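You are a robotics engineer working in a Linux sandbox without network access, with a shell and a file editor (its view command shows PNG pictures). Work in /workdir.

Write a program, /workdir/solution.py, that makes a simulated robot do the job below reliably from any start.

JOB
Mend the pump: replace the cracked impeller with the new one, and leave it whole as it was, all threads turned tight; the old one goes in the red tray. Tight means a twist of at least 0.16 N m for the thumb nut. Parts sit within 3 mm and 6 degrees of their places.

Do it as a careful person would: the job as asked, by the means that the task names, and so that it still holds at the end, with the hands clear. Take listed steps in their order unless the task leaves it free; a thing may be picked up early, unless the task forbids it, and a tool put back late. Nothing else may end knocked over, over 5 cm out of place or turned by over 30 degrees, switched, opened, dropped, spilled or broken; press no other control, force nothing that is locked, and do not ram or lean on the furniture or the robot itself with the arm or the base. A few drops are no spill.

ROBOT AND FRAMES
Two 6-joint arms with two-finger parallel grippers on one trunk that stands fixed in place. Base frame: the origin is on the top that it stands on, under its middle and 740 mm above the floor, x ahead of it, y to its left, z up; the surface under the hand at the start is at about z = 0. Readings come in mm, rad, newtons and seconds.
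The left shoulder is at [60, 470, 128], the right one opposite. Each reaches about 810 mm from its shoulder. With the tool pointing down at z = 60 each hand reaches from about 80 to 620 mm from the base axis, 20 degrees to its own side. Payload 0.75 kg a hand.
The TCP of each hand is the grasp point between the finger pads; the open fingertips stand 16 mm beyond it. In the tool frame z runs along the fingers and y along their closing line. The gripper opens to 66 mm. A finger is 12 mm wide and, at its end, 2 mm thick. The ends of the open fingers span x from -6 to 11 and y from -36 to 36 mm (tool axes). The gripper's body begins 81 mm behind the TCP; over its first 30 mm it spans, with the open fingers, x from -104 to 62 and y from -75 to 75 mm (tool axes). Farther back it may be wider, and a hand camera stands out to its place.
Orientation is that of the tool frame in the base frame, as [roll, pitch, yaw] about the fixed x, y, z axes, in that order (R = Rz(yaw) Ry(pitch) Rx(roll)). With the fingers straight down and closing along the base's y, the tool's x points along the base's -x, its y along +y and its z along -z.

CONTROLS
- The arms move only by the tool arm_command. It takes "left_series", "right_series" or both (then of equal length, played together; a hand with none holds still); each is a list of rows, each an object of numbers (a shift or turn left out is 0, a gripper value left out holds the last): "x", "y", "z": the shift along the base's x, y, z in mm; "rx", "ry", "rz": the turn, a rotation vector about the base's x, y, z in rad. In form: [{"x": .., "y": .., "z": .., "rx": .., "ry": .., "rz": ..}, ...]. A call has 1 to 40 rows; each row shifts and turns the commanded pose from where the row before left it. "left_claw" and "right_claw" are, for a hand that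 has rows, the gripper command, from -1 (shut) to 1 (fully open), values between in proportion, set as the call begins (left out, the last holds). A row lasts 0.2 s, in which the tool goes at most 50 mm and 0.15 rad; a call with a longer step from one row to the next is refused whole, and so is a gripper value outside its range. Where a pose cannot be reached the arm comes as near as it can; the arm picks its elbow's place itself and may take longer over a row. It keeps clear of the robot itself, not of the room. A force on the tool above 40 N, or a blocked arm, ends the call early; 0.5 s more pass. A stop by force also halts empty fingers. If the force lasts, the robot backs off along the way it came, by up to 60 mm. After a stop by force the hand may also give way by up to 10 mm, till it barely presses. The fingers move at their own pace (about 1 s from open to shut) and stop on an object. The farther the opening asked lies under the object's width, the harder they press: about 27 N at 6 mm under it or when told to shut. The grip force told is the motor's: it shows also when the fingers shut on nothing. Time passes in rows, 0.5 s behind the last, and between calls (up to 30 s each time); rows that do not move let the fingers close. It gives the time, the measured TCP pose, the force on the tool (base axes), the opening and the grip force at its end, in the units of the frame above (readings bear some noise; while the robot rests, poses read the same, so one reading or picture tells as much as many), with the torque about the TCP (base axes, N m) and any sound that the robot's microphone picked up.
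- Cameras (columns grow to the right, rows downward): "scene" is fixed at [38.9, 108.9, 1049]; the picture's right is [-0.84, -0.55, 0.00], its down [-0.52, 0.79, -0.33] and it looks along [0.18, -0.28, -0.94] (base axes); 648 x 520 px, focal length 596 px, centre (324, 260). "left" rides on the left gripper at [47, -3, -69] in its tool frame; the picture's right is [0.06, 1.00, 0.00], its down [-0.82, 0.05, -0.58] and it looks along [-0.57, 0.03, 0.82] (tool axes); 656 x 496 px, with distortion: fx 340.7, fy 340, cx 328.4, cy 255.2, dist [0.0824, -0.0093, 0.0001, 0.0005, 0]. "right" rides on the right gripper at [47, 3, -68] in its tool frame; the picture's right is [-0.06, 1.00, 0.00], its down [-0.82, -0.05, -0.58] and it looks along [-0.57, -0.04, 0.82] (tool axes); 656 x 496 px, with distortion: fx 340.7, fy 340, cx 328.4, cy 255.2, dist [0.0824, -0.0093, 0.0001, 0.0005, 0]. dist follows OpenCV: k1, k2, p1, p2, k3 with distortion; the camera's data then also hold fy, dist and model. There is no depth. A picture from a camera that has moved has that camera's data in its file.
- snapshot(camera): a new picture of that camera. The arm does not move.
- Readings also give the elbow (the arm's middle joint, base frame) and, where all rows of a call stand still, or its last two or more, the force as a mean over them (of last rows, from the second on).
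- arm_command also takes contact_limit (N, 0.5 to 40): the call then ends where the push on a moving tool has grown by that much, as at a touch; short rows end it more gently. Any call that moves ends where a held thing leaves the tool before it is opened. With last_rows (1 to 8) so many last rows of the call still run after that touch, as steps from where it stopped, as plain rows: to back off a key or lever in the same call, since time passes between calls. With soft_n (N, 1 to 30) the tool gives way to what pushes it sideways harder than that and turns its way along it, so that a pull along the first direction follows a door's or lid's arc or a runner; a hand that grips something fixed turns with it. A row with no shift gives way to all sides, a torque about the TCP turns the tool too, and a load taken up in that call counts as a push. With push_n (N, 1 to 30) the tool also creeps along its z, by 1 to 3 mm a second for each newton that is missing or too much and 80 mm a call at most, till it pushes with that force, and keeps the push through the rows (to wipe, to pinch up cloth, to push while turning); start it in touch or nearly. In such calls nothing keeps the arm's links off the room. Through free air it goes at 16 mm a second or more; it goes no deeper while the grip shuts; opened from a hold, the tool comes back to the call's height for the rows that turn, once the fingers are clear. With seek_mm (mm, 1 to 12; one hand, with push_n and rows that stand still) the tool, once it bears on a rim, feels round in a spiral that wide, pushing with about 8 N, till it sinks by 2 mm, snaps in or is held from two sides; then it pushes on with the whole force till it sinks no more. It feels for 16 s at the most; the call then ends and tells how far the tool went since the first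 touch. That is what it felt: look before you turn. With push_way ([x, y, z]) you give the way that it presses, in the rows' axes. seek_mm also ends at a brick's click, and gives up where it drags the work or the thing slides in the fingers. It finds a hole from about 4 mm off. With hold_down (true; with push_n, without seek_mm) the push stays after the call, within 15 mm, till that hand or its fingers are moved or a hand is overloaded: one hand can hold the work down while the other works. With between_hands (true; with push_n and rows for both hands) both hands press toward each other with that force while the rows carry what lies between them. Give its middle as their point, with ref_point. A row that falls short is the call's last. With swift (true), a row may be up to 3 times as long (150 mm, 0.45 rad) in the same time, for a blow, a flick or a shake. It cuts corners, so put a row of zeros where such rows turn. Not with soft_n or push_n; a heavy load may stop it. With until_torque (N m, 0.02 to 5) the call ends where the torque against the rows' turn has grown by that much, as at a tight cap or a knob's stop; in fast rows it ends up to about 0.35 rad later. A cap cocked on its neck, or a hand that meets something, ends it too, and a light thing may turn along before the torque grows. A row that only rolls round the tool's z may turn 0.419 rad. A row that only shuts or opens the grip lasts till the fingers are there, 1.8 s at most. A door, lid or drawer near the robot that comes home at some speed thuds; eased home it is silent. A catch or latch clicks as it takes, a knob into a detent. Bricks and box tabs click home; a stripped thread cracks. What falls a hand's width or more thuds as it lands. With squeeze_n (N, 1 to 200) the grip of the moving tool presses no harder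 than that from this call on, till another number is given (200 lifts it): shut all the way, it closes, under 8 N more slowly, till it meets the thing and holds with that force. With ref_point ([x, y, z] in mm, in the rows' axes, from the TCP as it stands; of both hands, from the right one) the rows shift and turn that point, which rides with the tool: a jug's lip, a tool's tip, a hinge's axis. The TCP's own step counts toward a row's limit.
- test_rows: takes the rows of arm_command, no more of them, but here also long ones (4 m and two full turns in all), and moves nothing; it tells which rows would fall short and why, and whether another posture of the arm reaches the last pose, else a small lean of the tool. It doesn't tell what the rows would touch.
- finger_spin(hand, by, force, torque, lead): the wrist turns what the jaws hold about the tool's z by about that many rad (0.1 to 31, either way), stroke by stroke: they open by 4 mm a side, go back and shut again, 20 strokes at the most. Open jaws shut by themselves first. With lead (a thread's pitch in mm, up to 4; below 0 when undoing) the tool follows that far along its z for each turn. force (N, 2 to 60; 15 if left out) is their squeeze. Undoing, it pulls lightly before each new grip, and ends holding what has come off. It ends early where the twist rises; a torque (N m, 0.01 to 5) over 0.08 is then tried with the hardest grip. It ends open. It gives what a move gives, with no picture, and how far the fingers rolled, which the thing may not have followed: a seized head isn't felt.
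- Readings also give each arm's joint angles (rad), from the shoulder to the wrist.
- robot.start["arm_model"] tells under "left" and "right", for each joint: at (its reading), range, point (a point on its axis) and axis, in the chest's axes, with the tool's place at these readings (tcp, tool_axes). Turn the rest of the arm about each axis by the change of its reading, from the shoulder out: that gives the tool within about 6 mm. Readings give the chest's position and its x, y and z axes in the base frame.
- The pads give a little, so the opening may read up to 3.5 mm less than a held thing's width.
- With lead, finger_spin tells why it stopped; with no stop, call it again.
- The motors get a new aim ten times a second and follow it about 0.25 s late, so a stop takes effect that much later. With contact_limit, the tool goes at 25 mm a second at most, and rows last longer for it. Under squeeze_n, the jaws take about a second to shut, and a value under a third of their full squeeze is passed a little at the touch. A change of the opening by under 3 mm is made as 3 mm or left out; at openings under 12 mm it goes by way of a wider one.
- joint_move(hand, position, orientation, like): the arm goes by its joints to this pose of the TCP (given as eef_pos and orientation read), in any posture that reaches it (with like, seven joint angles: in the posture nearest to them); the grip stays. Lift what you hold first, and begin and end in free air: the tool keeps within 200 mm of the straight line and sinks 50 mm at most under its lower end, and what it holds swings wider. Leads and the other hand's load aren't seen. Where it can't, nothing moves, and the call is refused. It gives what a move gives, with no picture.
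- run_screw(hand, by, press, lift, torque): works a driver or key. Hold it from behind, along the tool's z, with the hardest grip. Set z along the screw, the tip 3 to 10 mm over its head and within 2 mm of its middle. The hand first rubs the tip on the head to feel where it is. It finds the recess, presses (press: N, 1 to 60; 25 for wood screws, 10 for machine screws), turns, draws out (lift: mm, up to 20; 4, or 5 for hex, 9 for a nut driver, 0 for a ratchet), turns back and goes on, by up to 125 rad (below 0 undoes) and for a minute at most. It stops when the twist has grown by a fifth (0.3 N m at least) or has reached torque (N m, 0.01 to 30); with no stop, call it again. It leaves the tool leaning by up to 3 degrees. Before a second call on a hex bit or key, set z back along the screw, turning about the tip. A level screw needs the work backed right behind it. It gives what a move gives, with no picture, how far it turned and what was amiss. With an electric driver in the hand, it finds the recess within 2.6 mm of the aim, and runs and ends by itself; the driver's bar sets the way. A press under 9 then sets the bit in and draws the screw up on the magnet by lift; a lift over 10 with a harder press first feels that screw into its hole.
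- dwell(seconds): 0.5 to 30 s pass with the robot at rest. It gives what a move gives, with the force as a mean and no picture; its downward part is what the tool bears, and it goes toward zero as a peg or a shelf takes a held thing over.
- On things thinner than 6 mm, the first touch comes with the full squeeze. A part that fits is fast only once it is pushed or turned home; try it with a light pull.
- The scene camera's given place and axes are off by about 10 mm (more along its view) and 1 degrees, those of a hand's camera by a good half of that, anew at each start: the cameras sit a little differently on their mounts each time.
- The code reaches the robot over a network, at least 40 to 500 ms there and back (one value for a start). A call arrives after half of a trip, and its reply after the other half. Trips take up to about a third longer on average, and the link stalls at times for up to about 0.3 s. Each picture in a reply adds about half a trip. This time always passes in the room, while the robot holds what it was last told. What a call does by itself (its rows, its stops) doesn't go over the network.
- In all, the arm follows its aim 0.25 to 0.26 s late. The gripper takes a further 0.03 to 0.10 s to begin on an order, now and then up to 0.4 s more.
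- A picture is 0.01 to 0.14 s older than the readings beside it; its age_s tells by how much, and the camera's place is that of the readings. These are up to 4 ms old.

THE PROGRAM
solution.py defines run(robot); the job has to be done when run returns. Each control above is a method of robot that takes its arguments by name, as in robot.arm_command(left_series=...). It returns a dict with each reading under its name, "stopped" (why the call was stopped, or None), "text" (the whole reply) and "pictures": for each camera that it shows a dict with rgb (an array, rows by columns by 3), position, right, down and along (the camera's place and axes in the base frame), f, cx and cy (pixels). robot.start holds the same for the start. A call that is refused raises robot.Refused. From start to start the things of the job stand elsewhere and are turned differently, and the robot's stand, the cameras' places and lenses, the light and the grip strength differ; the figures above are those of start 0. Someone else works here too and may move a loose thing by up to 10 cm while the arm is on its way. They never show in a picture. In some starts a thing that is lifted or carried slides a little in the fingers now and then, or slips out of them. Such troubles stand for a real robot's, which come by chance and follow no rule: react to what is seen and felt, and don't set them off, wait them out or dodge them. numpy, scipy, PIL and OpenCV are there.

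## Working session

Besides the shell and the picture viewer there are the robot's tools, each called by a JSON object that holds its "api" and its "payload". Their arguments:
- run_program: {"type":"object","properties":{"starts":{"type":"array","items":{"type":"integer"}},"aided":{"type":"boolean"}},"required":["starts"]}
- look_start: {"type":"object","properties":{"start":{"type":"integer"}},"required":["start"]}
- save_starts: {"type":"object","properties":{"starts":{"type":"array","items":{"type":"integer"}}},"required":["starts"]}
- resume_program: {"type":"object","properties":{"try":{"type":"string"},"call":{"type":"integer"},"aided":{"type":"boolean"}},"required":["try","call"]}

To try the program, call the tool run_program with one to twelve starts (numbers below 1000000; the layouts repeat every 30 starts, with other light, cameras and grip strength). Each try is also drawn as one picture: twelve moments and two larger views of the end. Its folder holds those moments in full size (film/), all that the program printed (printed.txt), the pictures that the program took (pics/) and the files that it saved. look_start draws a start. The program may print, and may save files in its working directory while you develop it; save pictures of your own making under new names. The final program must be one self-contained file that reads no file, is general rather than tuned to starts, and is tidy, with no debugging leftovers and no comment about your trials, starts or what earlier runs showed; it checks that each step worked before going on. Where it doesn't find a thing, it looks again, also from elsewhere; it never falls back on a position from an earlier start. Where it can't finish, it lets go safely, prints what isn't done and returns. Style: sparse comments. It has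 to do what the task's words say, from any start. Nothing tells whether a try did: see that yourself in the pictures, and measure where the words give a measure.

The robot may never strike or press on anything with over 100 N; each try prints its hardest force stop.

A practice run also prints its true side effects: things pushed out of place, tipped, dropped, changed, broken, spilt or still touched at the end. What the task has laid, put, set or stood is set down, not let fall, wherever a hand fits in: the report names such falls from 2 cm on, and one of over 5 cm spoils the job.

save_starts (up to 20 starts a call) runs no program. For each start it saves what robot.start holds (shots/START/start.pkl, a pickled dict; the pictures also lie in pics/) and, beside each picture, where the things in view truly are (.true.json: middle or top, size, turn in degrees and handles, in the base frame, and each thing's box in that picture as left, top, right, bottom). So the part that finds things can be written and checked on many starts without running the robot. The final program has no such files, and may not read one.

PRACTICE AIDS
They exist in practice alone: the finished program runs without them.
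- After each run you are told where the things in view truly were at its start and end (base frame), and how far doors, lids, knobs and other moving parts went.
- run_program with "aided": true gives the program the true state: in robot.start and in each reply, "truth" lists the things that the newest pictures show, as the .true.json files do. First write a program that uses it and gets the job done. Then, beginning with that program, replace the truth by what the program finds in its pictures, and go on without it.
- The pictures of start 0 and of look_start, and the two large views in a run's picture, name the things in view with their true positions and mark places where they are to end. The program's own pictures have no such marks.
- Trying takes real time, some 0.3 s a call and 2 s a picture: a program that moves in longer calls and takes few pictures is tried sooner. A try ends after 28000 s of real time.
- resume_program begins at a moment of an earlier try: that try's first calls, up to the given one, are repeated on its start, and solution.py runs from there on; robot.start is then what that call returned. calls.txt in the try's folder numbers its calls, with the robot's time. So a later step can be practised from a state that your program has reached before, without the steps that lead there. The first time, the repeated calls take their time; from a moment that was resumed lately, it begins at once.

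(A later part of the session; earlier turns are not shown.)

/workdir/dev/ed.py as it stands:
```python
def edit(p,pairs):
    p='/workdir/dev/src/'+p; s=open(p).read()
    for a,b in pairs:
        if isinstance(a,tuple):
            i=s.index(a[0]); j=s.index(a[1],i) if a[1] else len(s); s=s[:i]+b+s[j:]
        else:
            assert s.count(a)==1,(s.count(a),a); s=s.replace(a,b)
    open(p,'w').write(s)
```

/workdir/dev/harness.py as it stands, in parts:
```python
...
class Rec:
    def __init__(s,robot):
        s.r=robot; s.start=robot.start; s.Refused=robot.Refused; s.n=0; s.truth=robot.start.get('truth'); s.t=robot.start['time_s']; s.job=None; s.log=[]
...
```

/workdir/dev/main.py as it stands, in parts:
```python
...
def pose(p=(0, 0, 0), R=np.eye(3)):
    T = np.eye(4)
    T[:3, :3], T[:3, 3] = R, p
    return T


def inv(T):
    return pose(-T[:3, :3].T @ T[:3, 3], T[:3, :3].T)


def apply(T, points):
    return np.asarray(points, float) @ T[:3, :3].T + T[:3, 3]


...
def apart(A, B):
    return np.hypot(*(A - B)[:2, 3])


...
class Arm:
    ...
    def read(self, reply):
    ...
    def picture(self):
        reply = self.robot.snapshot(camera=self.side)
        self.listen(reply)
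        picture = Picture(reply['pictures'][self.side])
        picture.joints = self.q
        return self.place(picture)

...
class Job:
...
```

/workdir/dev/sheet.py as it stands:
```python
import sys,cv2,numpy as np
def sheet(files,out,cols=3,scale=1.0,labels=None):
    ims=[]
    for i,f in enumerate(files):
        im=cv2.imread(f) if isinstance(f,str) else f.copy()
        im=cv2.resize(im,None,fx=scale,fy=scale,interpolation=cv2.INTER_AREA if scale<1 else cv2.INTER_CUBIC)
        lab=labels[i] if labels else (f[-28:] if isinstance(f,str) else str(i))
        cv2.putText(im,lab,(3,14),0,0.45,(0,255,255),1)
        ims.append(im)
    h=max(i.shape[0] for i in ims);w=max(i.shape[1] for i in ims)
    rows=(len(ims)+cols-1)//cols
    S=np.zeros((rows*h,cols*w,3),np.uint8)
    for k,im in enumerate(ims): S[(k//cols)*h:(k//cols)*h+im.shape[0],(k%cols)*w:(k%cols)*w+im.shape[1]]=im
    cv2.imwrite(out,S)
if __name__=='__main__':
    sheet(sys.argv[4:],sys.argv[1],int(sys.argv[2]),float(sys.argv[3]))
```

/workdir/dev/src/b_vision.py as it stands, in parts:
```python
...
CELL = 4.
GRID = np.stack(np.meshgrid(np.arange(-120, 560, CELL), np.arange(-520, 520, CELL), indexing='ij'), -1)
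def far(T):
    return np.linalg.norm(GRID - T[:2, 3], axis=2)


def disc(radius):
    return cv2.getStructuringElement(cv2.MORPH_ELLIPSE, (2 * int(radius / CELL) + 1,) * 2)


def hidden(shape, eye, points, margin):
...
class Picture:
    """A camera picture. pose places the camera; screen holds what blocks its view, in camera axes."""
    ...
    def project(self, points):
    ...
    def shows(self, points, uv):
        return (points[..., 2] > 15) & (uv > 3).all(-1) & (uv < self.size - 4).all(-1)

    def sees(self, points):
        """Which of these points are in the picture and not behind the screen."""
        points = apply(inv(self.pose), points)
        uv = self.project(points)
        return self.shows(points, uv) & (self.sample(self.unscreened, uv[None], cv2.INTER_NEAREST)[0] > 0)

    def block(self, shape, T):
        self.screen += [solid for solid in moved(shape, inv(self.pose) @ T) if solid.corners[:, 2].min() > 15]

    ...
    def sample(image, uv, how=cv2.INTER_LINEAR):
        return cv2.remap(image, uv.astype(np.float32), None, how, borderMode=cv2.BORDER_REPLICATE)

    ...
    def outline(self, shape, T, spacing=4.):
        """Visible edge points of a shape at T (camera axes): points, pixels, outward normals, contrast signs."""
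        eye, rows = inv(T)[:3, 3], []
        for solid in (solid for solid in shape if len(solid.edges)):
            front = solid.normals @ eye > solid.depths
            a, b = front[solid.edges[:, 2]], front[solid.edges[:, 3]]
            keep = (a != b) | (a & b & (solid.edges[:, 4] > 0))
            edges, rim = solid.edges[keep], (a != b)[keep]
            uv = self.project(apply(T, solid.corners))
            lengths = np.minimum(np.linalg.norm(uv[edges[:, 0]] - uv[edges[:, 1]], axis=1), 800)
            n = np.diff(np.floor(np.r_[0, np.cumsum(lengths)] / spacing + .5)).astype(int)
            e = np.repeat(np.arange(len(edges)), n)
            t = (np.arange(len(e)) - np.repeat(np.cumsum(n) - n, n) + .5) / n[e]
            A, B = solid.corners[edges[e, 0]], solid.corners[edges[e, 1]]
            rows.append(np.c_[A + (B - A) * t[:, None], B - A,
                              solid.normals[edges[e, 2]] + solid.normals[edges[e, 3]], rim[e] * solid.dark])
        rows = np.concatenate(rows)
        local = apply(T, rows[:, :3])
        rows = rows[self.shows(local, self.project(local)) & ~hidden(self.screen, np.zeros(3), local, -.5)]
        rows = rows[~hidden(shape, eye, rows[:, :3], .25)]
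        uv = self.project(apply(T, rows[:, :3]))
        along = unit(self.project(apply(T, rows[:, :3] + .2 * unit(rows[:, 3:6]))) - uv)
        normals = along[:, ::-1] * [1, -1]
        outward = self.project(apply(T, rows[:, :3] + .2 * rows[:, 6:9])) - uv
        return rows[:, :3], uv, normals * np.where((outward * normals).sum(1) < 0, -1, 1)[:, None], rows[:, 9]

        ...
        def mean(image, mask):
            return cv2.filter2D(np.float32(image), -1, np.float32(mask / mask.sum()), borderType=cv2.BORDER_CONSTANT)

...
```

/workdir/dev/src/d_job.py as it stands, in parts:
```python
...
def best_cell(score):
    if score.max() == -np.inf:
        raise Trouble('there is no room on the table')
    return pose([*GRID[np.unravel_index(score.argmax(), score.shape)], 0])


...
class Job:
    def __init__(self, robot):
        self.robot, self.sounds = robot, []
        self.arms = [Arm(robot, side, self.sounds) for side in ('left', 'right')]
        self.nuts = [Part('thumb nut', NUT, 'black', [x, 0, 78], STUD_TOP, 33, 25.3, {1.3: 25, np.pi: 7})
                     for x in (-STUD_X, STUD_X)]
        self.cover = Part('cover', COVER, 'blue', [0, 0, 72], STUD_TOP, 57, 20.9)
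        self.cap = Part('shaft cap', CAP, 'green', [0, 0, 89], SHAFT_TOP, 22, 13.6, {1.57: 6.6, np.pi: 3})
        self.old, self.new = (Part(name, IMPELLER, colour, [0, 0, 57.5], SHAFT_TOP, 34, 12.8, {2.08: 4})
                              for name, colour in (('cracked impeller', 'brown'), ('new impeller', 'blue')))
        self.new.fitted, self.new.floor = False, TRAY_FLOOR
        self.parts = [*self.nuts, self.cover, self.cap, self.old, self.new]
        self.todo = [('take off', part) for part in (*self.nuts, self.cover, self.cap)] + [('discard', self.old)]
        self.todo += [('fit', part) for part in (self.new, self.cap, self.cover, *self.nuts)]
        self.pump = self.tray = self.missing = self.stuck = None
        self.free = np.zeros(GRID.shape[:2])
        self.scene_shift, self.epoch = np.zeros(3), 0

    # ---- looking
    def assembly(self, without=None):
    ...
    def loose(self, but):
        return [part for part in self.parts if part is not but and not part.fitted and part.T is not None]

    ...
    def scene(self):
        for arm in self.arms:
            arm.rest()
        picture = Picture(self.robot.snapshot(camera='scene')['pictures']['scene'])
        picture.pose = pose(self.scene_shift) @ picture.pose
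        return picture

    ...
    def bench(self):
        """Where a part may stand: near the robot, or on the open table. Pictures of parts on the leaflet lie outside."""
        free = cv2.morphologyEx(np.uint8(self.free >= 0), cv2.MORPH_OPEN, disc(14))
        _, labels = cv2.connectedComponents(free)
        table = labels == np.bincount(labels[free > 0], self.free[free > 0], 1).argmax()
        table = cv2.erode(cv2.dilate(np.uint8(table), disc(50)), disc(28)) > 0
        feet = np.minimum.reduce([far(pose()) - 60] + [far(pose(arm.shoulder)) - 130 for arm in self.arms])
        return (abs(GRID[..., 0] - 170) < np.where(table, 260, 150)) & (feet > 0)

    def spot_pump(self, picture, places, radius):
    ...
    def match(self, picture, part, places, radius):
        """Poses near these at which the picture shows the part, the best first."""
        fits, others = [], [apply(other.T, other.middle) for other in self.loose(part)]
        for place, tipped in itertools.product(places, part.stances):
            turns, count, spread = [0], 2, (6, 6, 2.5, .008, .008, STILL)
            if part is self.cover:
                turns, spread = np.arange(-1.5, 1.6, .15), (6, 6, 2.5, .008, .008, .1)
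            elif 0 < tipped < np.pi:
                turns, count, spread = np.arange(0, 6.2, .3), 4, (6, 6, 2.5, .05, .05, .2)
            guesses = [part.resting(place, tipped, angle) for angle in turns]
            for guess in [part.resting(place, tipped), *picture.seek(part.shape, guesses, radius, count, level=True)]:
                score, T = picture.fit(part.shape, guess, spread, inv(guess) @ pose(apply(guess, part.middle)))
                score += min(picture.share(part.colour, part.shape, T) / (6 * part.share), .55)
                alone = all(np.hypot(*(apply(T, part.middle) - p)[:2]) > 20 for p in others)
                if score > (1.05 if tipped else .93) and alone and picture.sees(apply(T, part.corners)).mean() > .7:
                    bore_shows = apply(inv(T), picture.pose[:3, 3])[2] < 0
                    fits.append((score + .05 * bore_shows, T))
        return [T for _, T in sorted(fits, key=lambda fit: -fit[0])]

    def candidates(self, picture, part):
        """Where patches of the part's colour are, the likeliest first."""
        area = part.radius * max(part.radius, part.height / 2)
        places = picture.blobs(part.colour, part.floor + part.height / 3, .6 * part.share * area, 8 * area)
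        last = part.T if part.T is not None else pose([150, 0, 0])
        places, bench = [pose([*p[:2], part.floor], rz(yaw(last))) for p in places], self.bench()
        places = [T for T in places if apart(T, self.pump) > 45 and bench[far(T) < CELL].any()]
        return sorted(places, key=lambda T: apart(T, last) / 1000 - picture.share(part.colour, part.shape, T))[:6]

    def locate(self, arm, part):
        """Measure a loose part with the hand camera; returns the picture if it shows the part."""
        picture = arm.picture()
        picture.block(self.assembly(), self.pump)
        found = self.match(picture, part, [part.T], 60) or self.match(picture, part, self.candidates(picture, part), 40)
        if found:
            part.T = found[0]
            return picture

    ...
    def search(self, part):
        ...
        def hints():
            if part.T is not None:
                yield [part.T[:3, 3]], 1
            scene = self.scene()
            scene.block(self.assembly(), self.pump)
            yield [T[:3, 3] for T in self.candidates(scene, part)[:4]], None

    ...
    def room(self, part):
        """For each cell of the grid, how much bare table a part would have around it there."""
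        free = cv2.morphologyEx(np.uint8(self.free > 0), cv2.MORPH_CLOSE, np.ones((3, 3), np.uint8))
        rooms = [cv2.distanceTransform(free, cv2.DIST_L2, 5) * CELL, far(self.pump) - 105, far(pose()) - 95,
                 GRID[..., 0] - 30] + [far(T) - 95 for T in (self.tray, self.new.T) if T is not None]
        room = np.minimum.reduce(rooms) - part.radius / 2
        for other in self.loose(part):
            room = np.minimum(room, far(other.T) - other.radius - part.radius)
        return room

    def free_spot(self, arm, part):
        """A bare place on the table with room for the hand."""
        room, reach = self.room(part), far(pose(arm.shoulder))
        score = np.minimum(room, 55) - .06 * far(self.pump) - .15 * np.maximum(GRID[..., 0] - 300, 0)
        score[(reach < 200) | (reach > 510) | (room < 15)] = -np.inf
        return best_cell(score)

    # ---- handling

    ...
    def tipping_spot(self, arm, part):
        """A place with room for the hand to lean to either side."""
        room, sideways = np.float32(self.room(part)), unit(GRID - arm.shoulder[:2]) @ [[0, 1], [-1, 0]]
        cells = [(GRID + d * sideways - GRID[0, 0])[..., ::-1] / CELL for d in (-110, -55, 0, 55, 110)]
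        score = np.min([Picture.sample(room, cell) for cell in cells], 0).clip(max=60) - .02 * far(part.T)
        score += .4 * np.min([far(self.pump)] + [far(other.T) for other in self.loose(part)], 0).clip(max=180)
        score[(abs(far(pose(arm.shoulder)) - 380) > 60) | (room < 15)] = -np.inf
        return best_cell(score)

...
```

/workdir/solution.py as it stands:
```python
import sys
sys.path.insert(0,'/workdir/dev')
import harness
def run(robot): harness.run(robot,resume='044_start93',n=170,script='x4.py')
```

```bash
cd /workdir/dev; cat an34.py; echo ------; cat x4.py; echo -----; cat plan.json; echo; cat build.py; cat sh.sh; ls ../runs | tail -8
```

```text
# replay locate() on stored pictures: is the truth found / anything false?
import sys,re,glob,multiprocessing as mp,time
from lv import *
def one(d):
    run='%d.%s'%(int(d.split('/')[-1][:3]),d.split('start')[-1]); out=[]; done=set()
    st=sorted(glob.glob(d+'/state*.pkl'),key=lambda f:int(f.split('state')[-1][:-4]))[-1]; free=pickle.load(open(st,'rb')).free
    for line in open(d+'/log.txt'):
        m=re.match(r'\s*(\d+)\s+\d+\s+match (.*?) (\[|NONE)',line)
        if not m or int(m[1]) not in looks(run) or m[1] in done or m[1]=='18': continue
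        n=int(m[1]); done.add(m[1]); job,arm,pic,l=restore(run,n)
        if arm is None: continue
        job.free=free; arm.picture=lambda:pic
        cands=[q for q in job.parts if q.name==m[2] and not q.fitted and q.T is not None]
        if not cands: continue
        part=min(cands,key=lambda q:apart(q.T,arm.at()))
        truth=[t for t in l['truth'] if key(part) in t['name'] and 'tilt' in t]
        ok=job.locate(arm,part); mid=apply(part.T,part.middle)
        near=[t for t in truth if np.hypot(*(mid[:2]-t['centre'][:2]))<30]
        res='none' if not ok else 'false' if not near else 'tilt' if abs(near[0]['tilt']-np.degrees(tilt(part.T)))>25 else 'ok'
        out.append((res,part.name,run,n,m[3],l['stack'][-4:-2],mid.round().tolist(),[t['centre'] for t in truth]))
    return out
if __name__=='__main__':
    with mp.Pool(2) as p: res=sum(p.map(one,sorted(glob.glob('/workdir/runs/04[46789]_*')+glob.glob('/workdir/runs/031_*')),1),[])
    print(len(res),sum(r[0]=='ok' for r in res))
    for r in res:
        if r[0]!='ok' and not (r[0]=='none' and r[4]=='NONE' and 0): print(*r)
------
import os,json
plan=json.load(open('/workdir/dev/plan.json'))
rng=np.random.default_rng(plan['seed'])
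for name,lean,height,near in plan['drops']:
    part={'n0':job.nuts[0],'n1':job.nuts[1],'cap':job.cap,'new':job.new,'cover':job.cover}[name]
    P('== drop',name)
    try:
        arm=min(job.arms,key=lambda a:a.distance(part.T[:3,3]))
        job.clear_for(arm); job.take(arm,part)
        spot=job.free_spot(arm,part)
        if near:
            a=arm.heading(job.pump[:3,3])+np.pi+rng.uniform(-1.3,1.3); spot=pose([*(job.pump[:2,3]+near*np.array([np.cos(a),np.sin(a)])),0])
        T=arm.facing([*spot[:2,3],height+part.grip],0.,lean)@pose(R=rz(rng.uniform(-1.2,1.2)))
        arm.travel(arm.within_reach(T),job.cruise(arm))
        part.T=arm.at()@arm.hold; arm.open_to(part.width+20); arm.part=None; part.floor=0.
        job.view(arm,spot[:3,3],170); arm.picture()
    except Trouble as e: both('setup',e)
    both('dropped',name,spot[:2,3],tr(key(part)))
    for again in range(4):
        try: job.recover(part); break
        except Trouble as e: both('trouble',e)
    else: break
    both('after',name,part.T[:3,3],tr(key(part)))
else:
    if plan.get('finish'): job.work()
job.withdraw()
-----
{"seed":2,"drops":[["n1",0.5,100,100],["cap",0.6,100,95],["n0",0.3,100,90],["new",0.5,100,95]]}

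import sys,glob
src=''.join(open(f).read() for f in sorted(glob.glob('/workdir/dev/src/*.py')))
open('/workdir/dev/main.py','w').write(src)
mode=sys.argv[1] if len(sys.argv)>1 else 'none'
if mode=='clean': open('/workdir/solution.py','w').write(src)
elif mode=='dev':
    open('/workdir/solution.py','w').write("import sys\nsys.path.insert(0,'/workdir/dev')\nimport harness\ndef run(robot): harness.run(robot,%s)\n"%','.join(sys.argv[2:]))
show () 
{ 
    awk -v a=$2 -v b=$3 '$1>=a && $1<=b' runs/$1/log.txt | cut -c1-${4:-150};
    echo
}
045_start128
045_start129
045_start130
045_start131
046_start93
047_start93
048_start93
049_start93
```

```bash
cd /workdir/dev; cat > /tmp/e.py <<'EOF'
from ed import edit
edit('b_vision.py',[
('''        """Which of these points are in the picture and not behind the screen."""
        points = apply(inv(self.pose), points)
        uv = self.project(points)
        return self.shows(points, uv) & (self.sample(self.unscreened, uv[None], cv2.INTER_NEAREST)[0] > 0)
''','''        """Which of these points (camera axes) are in the picture and not behind the screen."""
        return self.shows(points, self.project(points)) & ~hidden(self.screen, np.zeros(3), points, -.5)
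'''),
('''        local = apply(T, rows[:, :3])
        rows = rows[self.shows(local, self.project(local)) & ~hidden(self.screen, np.zeros(3), local, -.5)]
''','''        rows = rows[self.sees(apply(T, rows[:, :3]))]
'''),
('''def disc(radius):''','''def covers(mask, T):
    return mask[far(T) < CELL].any()


def disc(radius):'''),
])
edit('d_job.py',[
('''        self.free = np.zeros(GRID.shape[:2])
''','''        self.free = np.zeros(GRID.shape[:2])
        self.feet = (far(pose()) < 60) | (np.minimum(*(far(pose(arm.shoulder)) for arm in self.arms)) < 130)
'''),
('''        feet = np.minimum.reduce([far(pose()) - 60] + [far(pose(arm.shoulder)) - 130 for arm in self.arms])
        return (abs(GRID[..., 0] - 170) < np.where(table, 260, 150)) & (feet > 0)
''','''        return (abs(GRID[..., 0] - 170) < np.where(table, 260, 150)) & ~self.feet
'''),
('''        """Where a part may stand: near the robot, or on the open table. Pictures of parts on the leaflet lie outside."""''',
'''        """Where a part may stand: near the robot or on the open table, but not on the leaflet, which depicts parts."""'''),
('''                alone = all(np.hypot(*(apply(T, part.middle) - p)[:2]) > 20 for p in others)
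                if score > (1.05 if tipped else .93) and alone and picture.sees(apply(T, part.corners)).mean() > .7:
                    bore_shows = apply(inv(T), picture.pose[:3, 3])[2] < 0
                    fits.append((score + .05 * bore_shows, T))
''','''                taken = covers(self.feet, T) or any(apart(T @ pose(part.middle), other) < 20 for other in others)
                shown = picture.sees(apply(inv(picture.pose) @ T, part.corners)).mean()
                if score > (1.05 if tipped else .93) and shown > .7 and not taken:
                    bore_shows = apply(inv(T), picture.pose[:3, 3])[2] < 0
                    fits.append((score + .05 * bore_shows, T))
'''),
('''        fits, others = [], [apply(other.T, other.middle) for other in self.loose(part)]''',
'''        fits, others = [], [other.T @ pose(other.middle) for other in self.loose(part)]'''),
('''bench[far(T) < CELL].any()]''','''covers(bench, T)]'''),
('''        picture.block(self.assembly(), self.pump)
''','''        picture.block(self.assembly()[1:], self.pump)
'''),
('''            scene.block(self.assembly(), self.pump)
''','''            scene.block(self.assembly()[1:], self.pump)
'''),
])
EOF
python /tmp/e.py; cat lv.py | head -80; python build.py none
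```

```text
import sys,pickle,glob;sys.path.insert(0,'/workdir/dev')
from harness import *
from sheet import sheet
def folder(run):
    a=str(run).split('.'); return glob.glob('/workdir/runs/%03d_start%s'%(int(a[0]),a[1] if len(a)>1 else '*'))[0]
import functools,os
@functools.cache
def looks(run):
    L=pickle.load(open(folder(run)+'/looks.pkl','rb')); F=sorted(glob.glob(folder(run)+'/pics/*.png'),key=lambda f:int(os.path.basename(f).split('_')[0]))[-len(L):]
    for l,f in zip(L,F): l['file']=f; assert l['cam'] in f
    return {l['n']:l for l in L}
def rgb(run,l): return cv2.imread(l['file'])[:,:,::-1]
def restore(run,n):
    l=looks(run)[n]; job=pickle.loads(l['job']); pic=Picture(dict(l['data'],rgb=rgb(run,l))); arm=None
    upgrade(job)
    for a in job.arms: vars(a).setdefault('grasp',a.hold)
    if l['cam']!='scene':
        arm=job.arms[l['cam']=='right']; pic.joints=arm.q; arm.place(pic)
    return job,arm,pic,l
if __name__=='__main__':
    run=sys.argv[1]; L=looks(run)
    if len(sys.argv)==2: print([(n,l['stack'][-3]) for n,l in L.items()]); sys.exit()
    cols,scale=int(sys.argv[2]),float(sys.argv[3]); ns=[]
    for a in sys.argv[4:]:
        if '-' in a: lo,hi=map(int,a.split('-')); ns+=[n for n in L if lo<=n<=hi]
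        else: ns.append(int(a))
    ims=[]
    for n in ns:
        im=cv2.resize(np.ascontiguousarray(rgb(run,L[n])[:,:,::-1]),None,fx=scale,fy=scale,interpolation=cv2.INTER_AREA if scale<1 else cv2.INTER_CUBIC)
        for (sc,uv),c in zip(L[n]['fits'],[(0,255,0),(255,0,255),(0,255,255),(0,0,255),(255,255,0)]*9):
            for p in ((uv+.5)*scale-.5).round().astype(int): im[min(p[1],im.shape[0]-1),min(p[0],im.shape[1]-1)]=c
        ims.append(im)
    sheet(ims,'/workdir/dev/a.png',cols,1,['%d %s'%(n,' '.join('%.2f'%f[0] for f in L[n]['fits'])) for n in ns])Traceback (most recent call last):
  File "/tmp/e.py", line 1, in <module>
    from ed import edit
ModuleNotFoundError: No module named 'ed'
```

```bash
cd /workdir/dev; PYTHONPATH=. python /tmp/e.py; grep -n "def upgrade" -A22 harness.py; python build.py none
```

```text
81:def upgrade(job):
82-    vars(job).setdefault('missing',None); vars(job).setdefault('stuck',None)
83-    fresh=object.__new__(Job); real=main.Arm; main.Arm=lambda *a:None; Job.__init__(fresh,None); main.Arm=real
84-    for p,f in zip(job.parts,fresh.parts):
85-        for k,v in vars(f).items():
86-            if k not in ('fitted','rise','T','floor','stances') or k not in vars(p): setattr(p,k,v)
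87-def run(robot,resume=None,n=0,steps=None,script=None):
88-    global R
89-    first=R is None
90-    R=Rec(robot); R.left=steps; MOVES.clear()
91-    if first: install()
92-    shutil.copy('/workdir/dev/main.py','main_used.py')
93-    if resume:
94-        import glob
95-        job=pickle.load(open(glob.glob('/workdir/runs/%s/state%d.pkl'%(resume,n))[0],'rb')); R.n=n
96-        job.robot=R; job.todo=[t for t in job.todo if t[0]!='tighten']
97-        for a in job.arms: a.robot=R; vars(a).setdefault('adrift',False); vars(a).setdefault('sounds',[]); vars(a).setdefault('grasp',a.hold)
98-        upgrade(job); job.sounds=job.arms[1].sounds=job.arms[0].sounds
99-    else: job=Job(R)
100-    R.job=job; t=time.time()
101-    try:
102-        if script: exec(open('/workdir/dev/'+script).read(),dict(globals(),job=job,R=R))
103-        else: type(main.run)(main.run.__code__,dict(vars(main),Job=lambda robot:job))(R)
```

```bash
cd /workdir/dev; python - <<'EOF'
s=open('harness.py').read()
s=s.replace("main.Arm=lambda *a:None; Job.__init__(fresh,None); main.Arm=real","main.Arm=lambda r,side,*a:job.arms[side=='right']; Job.__init__(fresh,None); main.Arm=real; job.feet=fresh.feet")
open('harness.py','w').write(s)
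EOF
time python an34.py 2>&1 | cut -c1-220
```

```text
546 521
none new impeller 31.112 173 NONE ['arm_for', 'search'] [334.0, 41.0, 19.0] [[240.0, 336.0, 20.0]]
none new impeller 31.112 176 NONE ['arm_for', 'search'] [41.0, -53.0, 19.0] []
none new impeller 44.107 176 NONE ['approach', 'sight'] [225.0, 260.0, 21.0] [[190.0, 242.0, 20.0]]
none thumb nut 44.91 286 NONE ['approach', 'sight'] [279.0, 29.0, 14.0] [[271.0, -14.0, 16.0], [257.0, -70.0, 16.0]]
none thumb nut 44.91 295 NONE ['recover', 'search'] [432.0, -120.0, 15.0] [[271.0, -14.0, 16.0], [257.0, -70.0, 16.0]]
none thumb nut 44.91 297 NONE ['approach', 'sight'] [395.0, -199.0, 15.0] [[271.0, -14.0, 16.0], [257.0, -70.0, 16.0]]
none thumb nut 44.91 307 NONE ['recover', 'search'] [395.0, -199.0, 15.0] [[271.0, -14.0, 16.0], [257.0, -70.0, 16.0]]
tilt thumb nut 46.93 185 [ [] [123.0, 168.0, 15.0] [[132.0, 167.0, 16.0], [351.0, 88.0, 16.0]]
none thumb nut 46.93 214 NONE [] [388.0, 420.0, 15.0] [[132.0, 167.0, 16.0], [382.0, 359.0, 16.0]]
none new impeller 46.93 304 NONE [] [388.0, 512.0, 15.0] [[390.0, 412.0, 14.0]]
none thumb nut 47.93 192 NONE ['recover', 'search'] [135.0, 150.0, 11.0] [[104.0, 238.0, 16.0], [351.0, 88.0, 16.0]]
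none thumb nut 47.93 202 NONE ['recover', 'search'] [-10.0, 33.0, 4.0] [[104.0, 238.0, 16.0], [351.0, 88.0, 16.0]]
none new impeller 47.93 308 NONE ['recover', 'search'] [81.0, 184.0, 7.0] [[26.0, 300.0, 14.0]]
none thumb nut 49.93 194 [ ['stand_up', 'sight'] [192.0, 72.0, 15.0] [[101.0, 170.0, 16.0], [280.0, 212.0, 16.0]]
none thumb nut 49.93 196 NONE ['shift', 'sight'] [198.0, 72.0, 12.0] [[101.0, 170.0, 16.0], [280.0, 212.0, 16.0]]
none thumb nut 49.93 204 NONE ['recover', 'search'] [198.0, 72.0, 4.0] [[101.0, 170.0, 16.0], [280.0, 212.0, 16.0]]
none thumb nut 49.93 210 NONE ['stand_up', 'sight'] [94.0, 161.0, 16.0] [[101.0, 170.0, 16.0], [280.0, 212.0, 16.0]]
none thumb nut 49.93 220 NONE ['recover', 'search'] [158.0, 73.0, 4.0] [[101.0, 170.0, 16.0], [280.0, 212.0, 16.0]]
none thumb nut 49.93 233 NONE ['recover', 'search'] [128.0, -430.0, 4.0] [[101.0, 170.0, 16.0], [280.0, 212.0, 16.0]]
none shaft cap 49.93 307 NONE ['recover', 'search'] [110.0, 86.0, 5.0] [[65.0, -106.0, 7.0]]
tilt shaft cap 49.93 311 [ ['recover', 'search'] [54.0, -109.0, 7.0] [[65.0, -106.0, 7.0]]
false shaft cap 49.93 328 [ ['stand_up', 'sight'] [419.0, -519.0, 6.0] []
false shaft cap 49.93 330 [ ['shift', 'sight'] [418.0, -519.0, 9.0] []
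false shaft cap 49.93 332 [ ['shift', 'sight'] [418.0, -520.0, 9.0] []
tilt thumb nut 49.93 388 [ ['recover', 'search'] [136.0, 136.0, 15.0] [[141.0, 141.0, 13.0]]
real	0m51.008s
user	1m29.059s
sys	0m0.964s
```

```bash
cd /workdir; . dev/sh.sh; show 049_start93 300 345 170; cd dev; python lv.py 49.93 3 .6 210 311 328 330 332 388
```

```text
301  548    move [103.8 126.9 180.2] err [-0.3  0.   0.7 -0.1  0.1  0. ] push -2.2
301  548   find_pump
302  550    travel [179.5 100.6 250. ] err [ 0.3  0.1  1.6 -0.1 -0.2  0.1] push -1.7
303  550    calibrate left 1.00 [ 48.1  -4.7 -75.3] [-35.1   0.3  86.1] offset [-0.   0.  -0.   1.4  2.   1.8]
303  550    look l sc 0.86 [196.2  52.   -2.2] yaw -49.2 tilt 0.5 tcp [179.4  99.7 248.7] drain_p[208,59,49]/-48/0
303  550   check_seat
304  553    travel [195.1  52.8 163.8] err [-1.4 -1.5  1.7 -0.5  0.2 -0.1] push 1.5
305  553    look l sc 0.84 [195.2  52.2   0. ] yaw -49.3 tilt 0.0 tcp [196.5  54.1 162.2] drain_p[208,59,49]/-48/0
305  553    measure shaft cap sc 0.31 None believed 0.00 shaft_c[65,-106,7]/-89/180
305  553   search
306  556    travel [106.1 116.1 170. ] err [ 0.4 -0.4 -0.2  0.2  0.  -0.2] push 1.0
307  556    match shaft cap NONE shaft_c[65,-106,7]/-89/180
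307  556    match shaft cap NONE shaft_c[65,-106,7]/-89/180
307  556   scene
310  563    travel [  54.8 -148.3  170. ] err [-0.9 -3.2  3.9  0.4  0.3  0.2] push -1.4
311  563    match shaft cap [  54.5 -109.2    0.4] yaw -5 tilt 0 sc 1.00 share 0.65 shaft_c[65,-106,7]/-89/180
311  563   stand_up
312  565    travel [  55.5 -128.5   85. ] err [-0.3  0.4  1.4  0.1 -0.  -0.1] push 2.5
313  565    match shaft cap [  55.1 -108.5   13.4] yaw -177 tilt 180 sc 0.97 share 0.76 shaft_c[65,-106,7]/-89/180
313  565   shift
314  568    travel [  55.2 -115.5   82.6] err [ 0.9  1.8 -0.2 -0.1  0.1 -0.1] push 1.3
315  568    match shaft cap [  55.4 -108.    13.1] yaw 25 tilt 180 sc 0.98 share 0.76 shaft_c[65,-106,7]/-89/180
316  572    move [  55.4 -111.5   47.4] err [ 0.3  0.1  0.8 -0.1  0.1 -0.1] push 1.8
317  572    match shaft cap [  55.8 -107.5   12.6] yaw -134 tilt 180 sc 0.94 share 0.81 shaft_c[65,-106,7]/-89/180
318  574    move [  55.8 -108.5   22. ] err [ 0.1 -0.9 -0.1 -0.2  0.  -0.3] push 1.3
321  585    travel [ 419.  -519.9   62.6] err [ 0.5  0.4  1.2 -0.  -0.2  0.4] push 1.7
322  586    move [ 419.  -519.9   30.6] err [ 0.8 -0.1 -0.2  0.  -0.  -0.1] push 1.2
323  588    move [ 419.  -519.9   21.6] err [-0.2 -0.5 -1.1  0.1  0.1 -0.2] push 7.4
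326  593    move [ 414.2 -518.9   72.7] err [-2.   0.8 -0.5  0.3  0.1  0.1] push -2.8
327  594    travel [ 402.6 -517.6   85. ] err [-0.9 -0.2 -0.8 -0.   0.1 -0. ] push -1.2
328  594    match shaft cap [ 419.2 -519.1   13. ] yaw -129 tilt 180 sc 0.97 share 0.84 
328  594   shift
329  600    travel [ 412.6 -567.9   62.3] err [-0.8  0.8  0.5  0.2  0.3 -0.1] push 1.3
330  600    match shaft cap [ 417.6 -519.     2. ] yaw -129 tilt 0 sc 1.00 share 0.81 
331  603    move [ 414.3 -543.4   41.3] err [ 0.5 -0.1 -0.  -0.1  0.3  0. ] push 1.3
332  603    match shaft cap [ 417.7 -520.1    2.5] yaw -129 tilt 0 sc 0.98 share 0.82 
333  606    move [ 416.8 -527.1   24.1] err [-0.1  0.4  0.7  0.2  0.2 -0.5] push 1.1
336  613    travel [ 420.8 -514.2   58.4] err [ 0.3 -0.2 -0.5 -0.2  0.3 -0.1] push 1.2
337  615    move [ 420.8 -514.2   26.4] err [-0.5  0.3 -0.1  0.1 -0.1 -0.3] push 2.0
338  616    move [ 420.8 -514.2   17.4] err [-0.9  0.2 -0.5  0.2 -0.  -0.3] push 2.0
339  617    dip 2.8 z 17.5 push 7.8 op 13.8
342  622    move [ 425.4 -485.2   58.4] err [ 0.7 -1.4  1.2 -0.1 -0.4  0.1] push -1.9
343  626    travel [ 402.4 -531.3   85. ] err [ 0.8 -1.4  0.2  0.1 -0.  -0.2] push 0.4
344  626    match shaft cap [ 425.1 -520.4    9.9] yaw -96 tilt 90 sc 0.94 share 0.94 shaft_c[422,-517,7]/171/87
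344  626   shift
345  632    travel [ 419.1 -575.9   62.2] err [-1.3  1.1  0.9  0.1  0.  -0. ] push 2.0
```

View /workdir/dev/a.png

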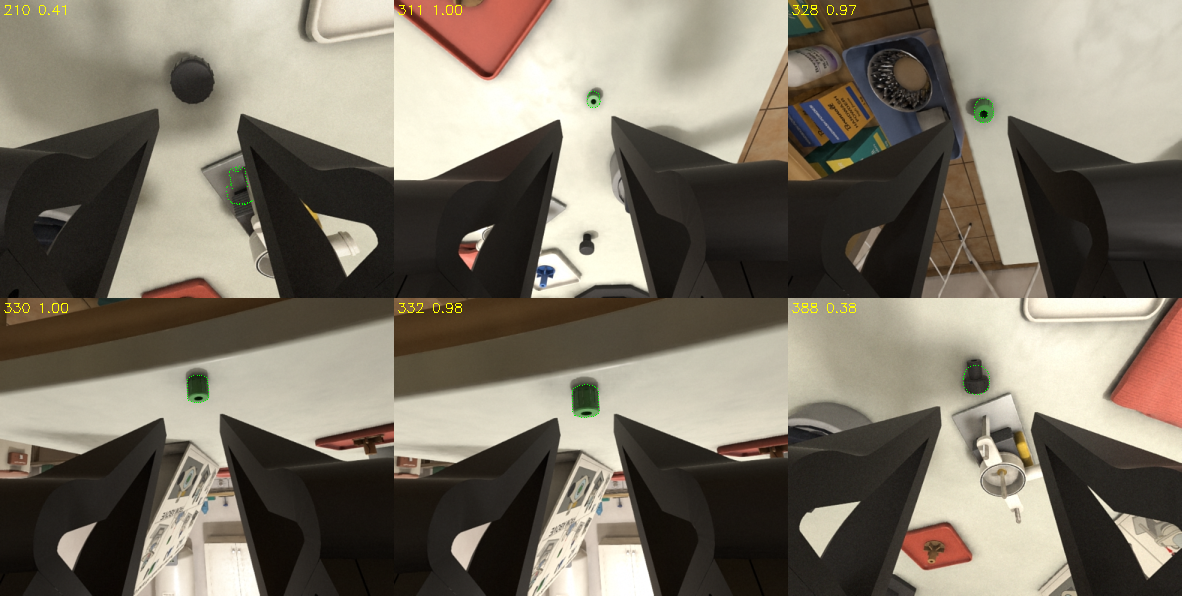

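```bash
cd /workdir/dev; cat > /tmp/e.py <<'EOF'
from ed import edit
edit('d_job.py',[
('''        free = cv2.morphologyEx(np.uint8(self.free > 0), cv2.MORPH_CLOSE, np.ones((3, 3), np.uint8))
        rooms''','''        free = cv2.morphologyEx(np.uint8(self.free > 0), cv2.MORPH_CLOSE, np.ones((3, 3), np.uint8))
        free = np.pad(free[1:-1, 1:-1], 1)
        rooms'''),
('''        score = np.min([Picture.sample(room, cell) for cell in cells], 0).clip(max=60) - .02 * far(part.T)
''','''        score = np.min([Picture.sample(room, cell) for cell in cells], 0).clip(max=60) - .04 * far(part.T)
'''),
('''(room < 15)] = -np.inf
        return best_cell(score)

    def slanted''','''(room < 30)] = -np.inf
        return best_cell(score)

    def slanted'''),
])
EOF
PYTHONPATH=. python /tmp/e.py; cat > plan.json <<'EOF'
{"seed":5,"drops":[["n1",0.5,100,100],["cap",0.6,100,95],["n0",0.3,100,90],["new",0.5,100,0]],"finish":1}
EOF
python build.py dev resume=\'044_start93\' n=170 script=\'x4.py\'; cat ../solution.py
```

```text
import sys
sys.path.insert(0,'/workdir/dev')
import harness
def run(robot): harness.run(robot,resume='044_start93',n=170,script='x4.py')
```

{"api": "resume_program", "payload": {"try": "044_start93", "call": 170, "aided": true}}

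```text
start 93: the program ran to its end; ended at 1160 s after 489 calls; force stops 0; side effects: pump nut0 is still touched; picture: runs/050_start93/film.png
truly, at the start (base frame, mm): drain pump middle [207.0, 58.0, 49.0], turned -49.0 degrees; new impeller middle [206.0, 281.0, 20.0], turned -162.0 degrees; pump cover middle [203.0, 55.0, 100.0], turned -49.0 degrees; shaft cap middle [203.0, 55.0, 96.0], turned -49.0 degrees; thumb nut middle [169.0, 94.0, 93.0], turned -49.0 degrees; thumb nut middle [237.0, 15.0, 93.0], turned -49.0 degrees; red tray top [169.0, -221.0, 4.0], turned -51.0 degrees; small red t-shirt middle [396.0, 254.0, 11.0], its own corners (two of the hem, then the upper outer ends) [[505.0, 281.0, 12.0], [505.0, 207.0, 8.0], [426.0, 188.0, 9.0], [424.0, 319.0, 11.0]], the middle of its top edge [508.0, 259.0, 8.0], 27% lying open; spares tray middle [206.0, 281.0, 7.0], turned -72.0 degrees; red tray middle [169.0, -221.0, 7.0], turned -51.0 degrees; pump leaflet middle [555.0, -123.0, 133.0], turned -89.0 degrees
truly, at the end (base frame, mm): drain pump middle [208.0, 59.0, 49.0], turned -48.0 degrees; pump cover middle [204.0, 55.0, 100.0], turned -49.0 degrees; shaft cap middle [204.0, 55.0, 96.0], turned -135.0 degrees; thumb nut middle [171.0, 100.0, 130.0], turned -14.0 degrees; thumb nut middle [436.0, 395.0, 16.0], turned -64.0 degrees; cracked impeller middle [167.0, -219.0, 20.0], turned -54.0 degrees; spares tray middle [206.0, 281.0, 7.0], turned -72.0 degrees; small red t-shirt middle [396.0, 254.0, 11.0], its own corners (two of the hem, then the upper outer ends) [[505.0, 281.0, 12.0], [505.0, 207.0, 8.0], [426.0, 188.0, 9.0], [424.0, 319.0, 11.0]], the middle of its top edge [508.0, 259.0, 8.0], 27%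 lying open; red tray middle [169.0, -221.0, 7.0], turned -51.0 degrees; pump leaflet middle [555.0, -123.0, 133.0], turned -89.0 degrees
184 dropped n1 [105.1  92.8] thumb_n[101,170,16]/-138/0 thumb_n[131,79,20]/-104/90
228 after n1 [430.7 391.8  -0.6] thumb_n[101,170,16]/-138/0 thumb_n[436,395,16]/-64/0
241 dropped cap [162.9 142. ] shaft_c[143,130,7]/-153/87
389 trouble the shaft cap does not stand up
453 after cap [501.4 478.2  -1.3] shaft_c[505,481,7]/-61/0
466 dropped n0 [263.3 111. ] thumb_n[321,-12,13]/-164/90 thumb_n[436,395,16]/-64/0
514 after n0 [ 368.8 -301.9    1.4] thumb_n[372,-296,16]/-65/0 thumb_n[436,395,16]/-64/0
528 dropped new [ 80. 200.] new_imp[95,181,16]/158/0
538 after new [ 87.3 173.3   0.9] new_imp[95,181,16]/158/0
629 Trouble: the right hand cannot reach [160.  86. 125.].
635 Trouble: the right hand cannot reach [160.  88. 126.].
641 Trouble: the right hand cannot reach [160.  89. 125.].
647 Trouble: the right hand cannot reach [160.  89. 125.].
653 Trouble: the right hand cannot reach [161.  90. 125.].
659 Trouble: the right hand cannot reach [161.  92. 125.].
659 Traceback (most recent call last):
  File "/workdir/dev/harness.py", line 102, in run
    if script: exec(open('/workdir/dev/'+script).read(),dict(globals(),job=job,R=R))
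               ~~~~^^^^^^^^^^^^^^^^^^^^^^^^^^^^^^^^^^^^^^^^^^^^^^^^^^^^^^^^^^^^^^^^^
  File "<string>", line 25, in <module>
  File "/workdir/dev/main.py", line 1613, in work
    self.perform(*self.todo[0])
    ~~~~~~~~~~~~^^^^^^^^^^^^^^^
  File "/workdir/dev/harness.py", line 36, in g
    r=f(self,*a,**k)
  File "/workdir/dev/main.py", line 1607, in perform
    raise Trouble(f'could not {action} the {part.name}')
main.Trouble: could not fit the thumb nut

659 end; real 1148 s, pictures 116 todo 2
```

```bash
cd /workdir; . dev/sh.sh; show 050_start93 184 300 160
```

```text
184  342 ## dropped n1 [105.1  92.8] thumb_n[101,170,16]/-138/0 thumb_n[131,79,20]/-104/90
184  342   recover
184  342   back_off
186  344    move [100.3 125.6 181. ] err [ 0.2  1.  -0.6  0.  -0.2  0. ] push -2.4
186  344   find_pump
187  346    travel [179.2  95.2 250. ] err [-1.3 -0.8 -0.2 -0.   0.2  0.2] push -3.1
188  346    calibrate left 1.00 [ 48.1  -4.5 -75.3] [-35.1   0.3  86.2] offset [ 0.   0.4 -0.5  1.2  2.   1.7]
188  346    look l sc 0.84 [197.2  50.6  -0.8] yaw -49.5 tilt 0.5 tcp [180.6  95.5 250.3] drain_p[208,59,49]/-48/0
188  346   check_seat
189  349    travel [230.   12.3 165.7] err [ 1.5  2.2  2.8 -0.2 -0.3  0.4] push -0.9
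190  349    look l sc 0.89 [195.8  52.9  -1. ] yaw -49.1 tilt 0.0 tcp [227.9  11.3 163.3] drain_p[208,59,49]/-48/0
190  349    measure thumb nut sc 0.07 None believed 12.01 thumb_n[101,170,16]/-138/0 thumb_n[131,79,20]/-104/90
190  349   search
191  352    travel [102.3 110.8 170. ] err [-0.9  0.8 -3.3  0.2  0.3 -0.3] push 2.2
192  352    match thumb nut [110.   74.9   8.5] yaw -9 tilt 73 sc 0.69 share 0.99 thumb_n[101,170,16]/-138/0 thumb_n[131,79,20]/-104/90
192  352   stand_up
193  354    travel [106.8 100.2 127.8] err [ 1.4  0.  -0.  -0.3 -0.1  0.2] push 1.8
194  354    match thumb nut [109.   75.1   8.9] yaw -9 tilt 73 sc 0.57 share 1.00 thumb_n[101,170,16]/-138/0 thumb_n[131,79,20]/-104/90
194  354   shift
195  358    travel [ 86.3  83.2 117.6] err [ 0.7  0.   1.   0.  -0.2  0.1] push 2.3
196  358    match thumb nut NONE thumb_n[101,170,16]/-138/0 thumb_n[131,79,20]/-104/90
196  358    match thumb nut [130.3  74.   -1.5] yaw -9 tilt 0 sc 0.53 share 0.99 thumb_n[101,170,16]/-138/0 thumb_n[131,79,20]/-104/90
197  364    move [115.6  77.7  55.5] err [ 0.5 -0.4  0.6 -0.1 -0.2  0.1] push 0.9
198  364    match thumb nut [129.6  73.6  -1.4] yaw -9 tilt 0 sc 0.42 share 0.99 thumb_n[101,170,16]/-138/0 thumb_n[131,79,20]/-104/90
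199  366    move [125.4  74.6  33.1] err [ 0.4 -0.4  0.6 -0.   0.   0.1] push 1.6
202  376    travel [430.8 391.8  73.7] err [ 0.1 -0.7 -0.3 -0.  -0.1 -0.2] push 1.9
203  378    move [430.8 391.8  41.7] err [ 0.5 -0.6  0.8  0.1  0.2  0.1] push 0.8
204  379    move [430.8 391.8  32.7] err [-0.5  0.2  0.5  0.   0.1  0.1] push 1.4
205  380    dip 2.4 z 29.3 push 0.3 op 25.5
206  381    dip 3.1 z 26.2 push 1.3 op 25.5
207  382    dip 2.5 z 24.0 push 2.1 op 25.5
208  382    dip 2.0 z 23.9 push 4.9 op 25.5
211  387    move [423.5 370.4  68.9] err [-0.1  0.1  0.6  0.1 -0.1 -0. ] push -2.1
212  391    travel [413.6 400.   85. ] err [-0.3  0.5 -0.3 -0.1  0.1  0.2] push 0.0
213  391    match thumb nut [426.7 374.5   7.4] yaw 82 tilt 76 sc 0.90 share 0.98 thumb_n[101,170,16]/-138/0 thumb_n[434,392,13]/-14/90
213  391   shift
214  396    travel [437.9 447.1  65.6] err [ 0.5 -0.4  0.6  0.1 -0.  -0. ] push 0.9
215  396    match thumb nut [433.9 372.2   4.1] yaw 104 tilt 73 sc 0.80 share 0.98 thumb_n[101,170,16]/-138/0 thumb_n[434,392,13]/-14/90
216  400    move [432.1 419.8  38.7] err [-0.3 -1.1  0.6 -0.1 -0.3  0.1] push 1.7
217  400    match thumb nut [426.9 372.9   6.1] yaw 85 tilt 75 sc 0.73 share 0.99 thumb_n[101,170,16]/-138/0 thumb_n[434,392,13]/-14/90
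218  402    move [430.2 404.   22.2] err [-0.3 -0.1  0.1 -0.2  0.   0.1] push 2.0
221  410    travel [431.2 390.8  74.5] err [ 0.7  0.5 -1.4  0.2 -0.2 -0.1] push -0.1
222  411    move [431.2 390.8  42.5] err [ 0.4  1.2  1.   0.1 -0.3  0.1] push 1.3
223  413    move [431.2 390.8  33.5] err [ 0.6  1.  -1.4 -0.  -0.3  0.3] push 7.4
226  418    move [426.2 363.9  78.1] err [ 0.4  0.7  1.8  0.1 -0.1 -0.2] push -2.2
227  421    travel [416.6 400.5  85. ] err [ 1.2  0.9 -0.8  0.4  0.2 -0.1] push -0.3
228  421    match thumb nut [430.7 391.8  -0.6] yaw 82 tilt 0 sc 0.86 share 0.99 thumb_n[101,170,16]/-138/0 thumb_n[436,395,16]/-64/0
228  421 ## after n1 [430.7 391.8  -0.6] thumb_n[101,170,16]/-138/0 thumb_n[436,395,16]/-64/0
228  421 == drop cap
228  421   approach
229  427    travel [ 73.  219.7  95. ] err [-0.7 -0.1 -1.3  0.2  0.1  0. ] push 1.8
230  427    match shaft cap [ 73.  221.5  -0.9] yaw -66 tilt 0 sc 0.87 share 0.81 shaft_c[80,225,7]/-65/0
230  427    roomy 0
231  430    move [ 73.  221.5  45.1] err [ 1.7 -0.6 -0.1 -0.2 -0.1 -0. ] push 2.7
232  432    move [ 73.  221.5  21.1] err [ 1.5  0.7 -0.3 -0.2 -0.1 -0.1] push 1.5
233  432    match shaft cap [ 72.1 221.4  -0.1] yaw -66 tilt 0 sc 0.92 share 0.76 shaft_c[80,225,7]/-65/0
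234  433   grip
235  435   lift
236  437    move [ 71.4 220.8  46. ] err [ 0.6  1.3 -0.9  0.5  0.   0.2] push -3.0
237  437    check_hold sc 0.92 hold [ 0.2  0.1 21.4] tilt 0.3 op 13.5 shaft_c[78,223,33]/-65/1
237  437   spot [ 72. 220.]
238  441    travel [162.9 142.  122. ] err [ 0.6 -1.6  1.7 -0.3  0.3 -0. ] push 2.4
239  443 !! arm_command ['heard: thud']
240  446    travel [152.7 174.4 170. ] err [ 0.9  0.7  2.3 -0.  -0.6  0.1] push -1.5
241  446 ## dropped cap [162.9 142. ] shaft_c[143,130,7]/-153/87
241  446   recover
241  446   back_off
243  448    move [152.  173.6 178. ] err [-0.   0.2 -1.2  0.   0.   0. ] push -1.4
243  448   find_pump
244  450    travel [180.4 100.4 250. ] err [-1.4  0.4  1.9  0.  -0.   0.1] push -2.1
245  450    calibrate left 1.00 [ 47.9  -4.6 -74.9] [-35.1   0.3  86.2] offset [ 0.   0.1 -0.2  1.3  1.9  1.8]
245  450    look l sc 0.85 [197.6  50.8  -1.3] yaw -49.1 tilt 0.6 tcp [181.9  99.4 248.3] drain_p[208,59,49]/-48/0
245  450   check_seat
246  453    travel [196.2  52.  164.6] err [ 0.4  0.7  0.3 -0.   0.1  0.2] push -0.7
247  453    look l sc 0.82 [196.   51.8  -0.3] yaw -49.3 tilt 0.0 tcp [195.8  51.1 164.4] drain_p[208,59,49]/-48/0
247  453    measure shaft cap sc 0.32 None believed 0.00 shaft_c[143,130,7]/-153/87
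247  453   search
248  456    travel [155.7 164.7 170. ] err [ 0.6  0.6 -1.8  0.2  0.1  0. ] push 1.7
249  456    match shaft cap [132.2 132.3   7. ] yaw -56 tilt 89 sc 1.00 share 0.80 shaft_c[143,130,7]/-153/87
249  456   stand_up
250  458    travel [126.9 157.3 127.8] err [-0.2 -0.3  1.  -0.1 -0.   0.1] push 1.3
251  458    match shaft cap [131.4 131.3   6.7] yaw -56 tilt 89 sc 0.84 share 0.78 shaft_c[143,130,7]/-153/87
251  458   shift
252  461    travel [104.9 162.9 108.4] err [ 0.7 -0.1 -0.2  0.1  0.2  0.2] push 1.5
253  461    match shaft cap [140.1 118.6   6.8] yaw 124 tilt 90 sc 0.97 share 0.87 shaft_c[143,130,7]/-153/87
254  467    move [126.9 135.9  40.9] err [-0.5  0.7 -0.3  0.1  0.2 -0. ] push 0.4
255  467    match shaft cap [139.6 118.6   7.4] yaw 124 tilt 89 sc 0.93 share 0.91 shaft_c[143,130,7]/-153/87
256  470    move [133.1 127.4  19. ] err [-0.2  0.9 -1.4  0.1  0.3 -0.1] push 1.9
259  480    travel [500.5 475.7  60.6] err [ 1.6 -0.6  2.3  0.2 -0.7  0.3] push 1.2
260  482    move [500.5 475.7  28.6] err [-0.9  0.4  0.1  0.4 -0.  -0.1] push 2.3
261  484    move [500.5 475.7  19.6] err [-0.2  0.1  0.2  0.2 -0.   0.1] push 3.2
262  484    dip 2.2 z 19.2 push 6.6 op 13.5
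265  490    move [503.3 454.   64.6] err [ 0.1 -0.3  4.   0.2 -0.3 -0.3] push -2.9
266  493    travel [482.9 484.7  85. ] err [ 0.8  0.2  0.7 -0.1 -0.   0. ] push 0.5
267  493    match shaft cap [498.9 483.6   8.2] yaw -88 tilt 91 sc 0.80 share 0.91 shaft_c[504,480,7]/-4/87
267  493   shift
268  499    travel [500.6 427.8  60.4] err [ 0.6 -0.  -0.7 -0.1  0.1 -0.1] push 1.1
269  499    match shaft cap [499.  484.8   7. ] yaw -87 tilt 90 sc 0.94 share 0.86 shaft_c[504,480,7]/-4/87
270  502    move [500.  453.6  34.4] err [ 0.4  0.6  0.1  0.1 -0.1 -0.1] push 1.1
271  502    match shaft cap [499.8 472.8   6. ] yaw 93 tilt 86 sc 0.96 share 0.82 shaft_c[504,480,7]/-4/87
272  505    move [499.6 472.3  16.1] err [-0.3  3.1 -2.2 -0.   0.1  0. ] push 8.0
275  508    settle 3 [-0.3  3.1 -2.2 -0.   0.1  0. ] -> [-0.3  3.2 -2.1 -0.1  0.   0.2]
278  516    travel [499.8 485.8  60.3] err [ 0.1 -1.4 -0.4 -0.4  0.3 -0.3] push 2.4
279  517    move [499.8 485.8  28.3] err [ 0.2 -0.8  1.2 -0.1 -0.   0.1] push 1.6
280  519    move [499.8 485.8  19.3] err [-0.2 -0.5  0.7 -0.1 -0.  -0. ] push 1.9
281  519    dip 2.6 z 15.9 push 2.0 op 13.8
282  520    dip 2.6 z 15.3 push 5.0 op 13.8
283  521    dip 2.0 z 15.1 push 7.9 op 13.8
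286  526    move [498.1 514.6  55.7] err [ 0.7 -0.2  3.4  0.1 -0.2  0.3] push -2.7
287  530    travel [481.8 473.7  85. ] err [-0.4 -1.3  0.3 -0.1  0.   0.1] push 0.5
288  530    match shaft cap [500.4 478.8  11.7] yaw 119 tilt 180 sc 0.97 share 0.81 shaft_c[504,482,7]/64/180
288  530   shift
289  536    travel [501.4 429.5  60.9] err [ 0.5  0.9 -0.4  0.2  0.1 -0.1] push 2.7
290  536    match shaft cap [499.1 479.7   0.1] yaw 119 tilt 0 sc 1.00 share 0.86 shaft_c[504,482,7]/64/180
291  539    move [499.6 455.1  39.5] err [-0.2  1.   0.8  0.1  0.2 -0.1] push 1.9
292  539    match shaft cap [499.5 478.8   0.7] yaw 119 tilt 0 sc 0.95 share 0.83 shaft_c[504,482,7]/64/180
293  541    move [499.7 471.7  22.3] err [-0.1  1.1 -0.2  0.1  0.3 -0.1] push 1.3
296  550    travel [499.9 485.8  59. ] err [ 0.7 -0.6  0.8 -0.3 -0.1 -0.1] push 1.2
297  551    move [499.9 485.8  27. ] err [ 1.2 -0.5  0.2 -0.1 -0.1 -0. ] push 1.5
298  552    move [499.9 485.8  18. ] err [-0.  -0.8  0.3 -0.1 -0.1 -0.1] push 1.8
299  554    dip 2.6 z 17.0 push 5.9 op 13.0
```

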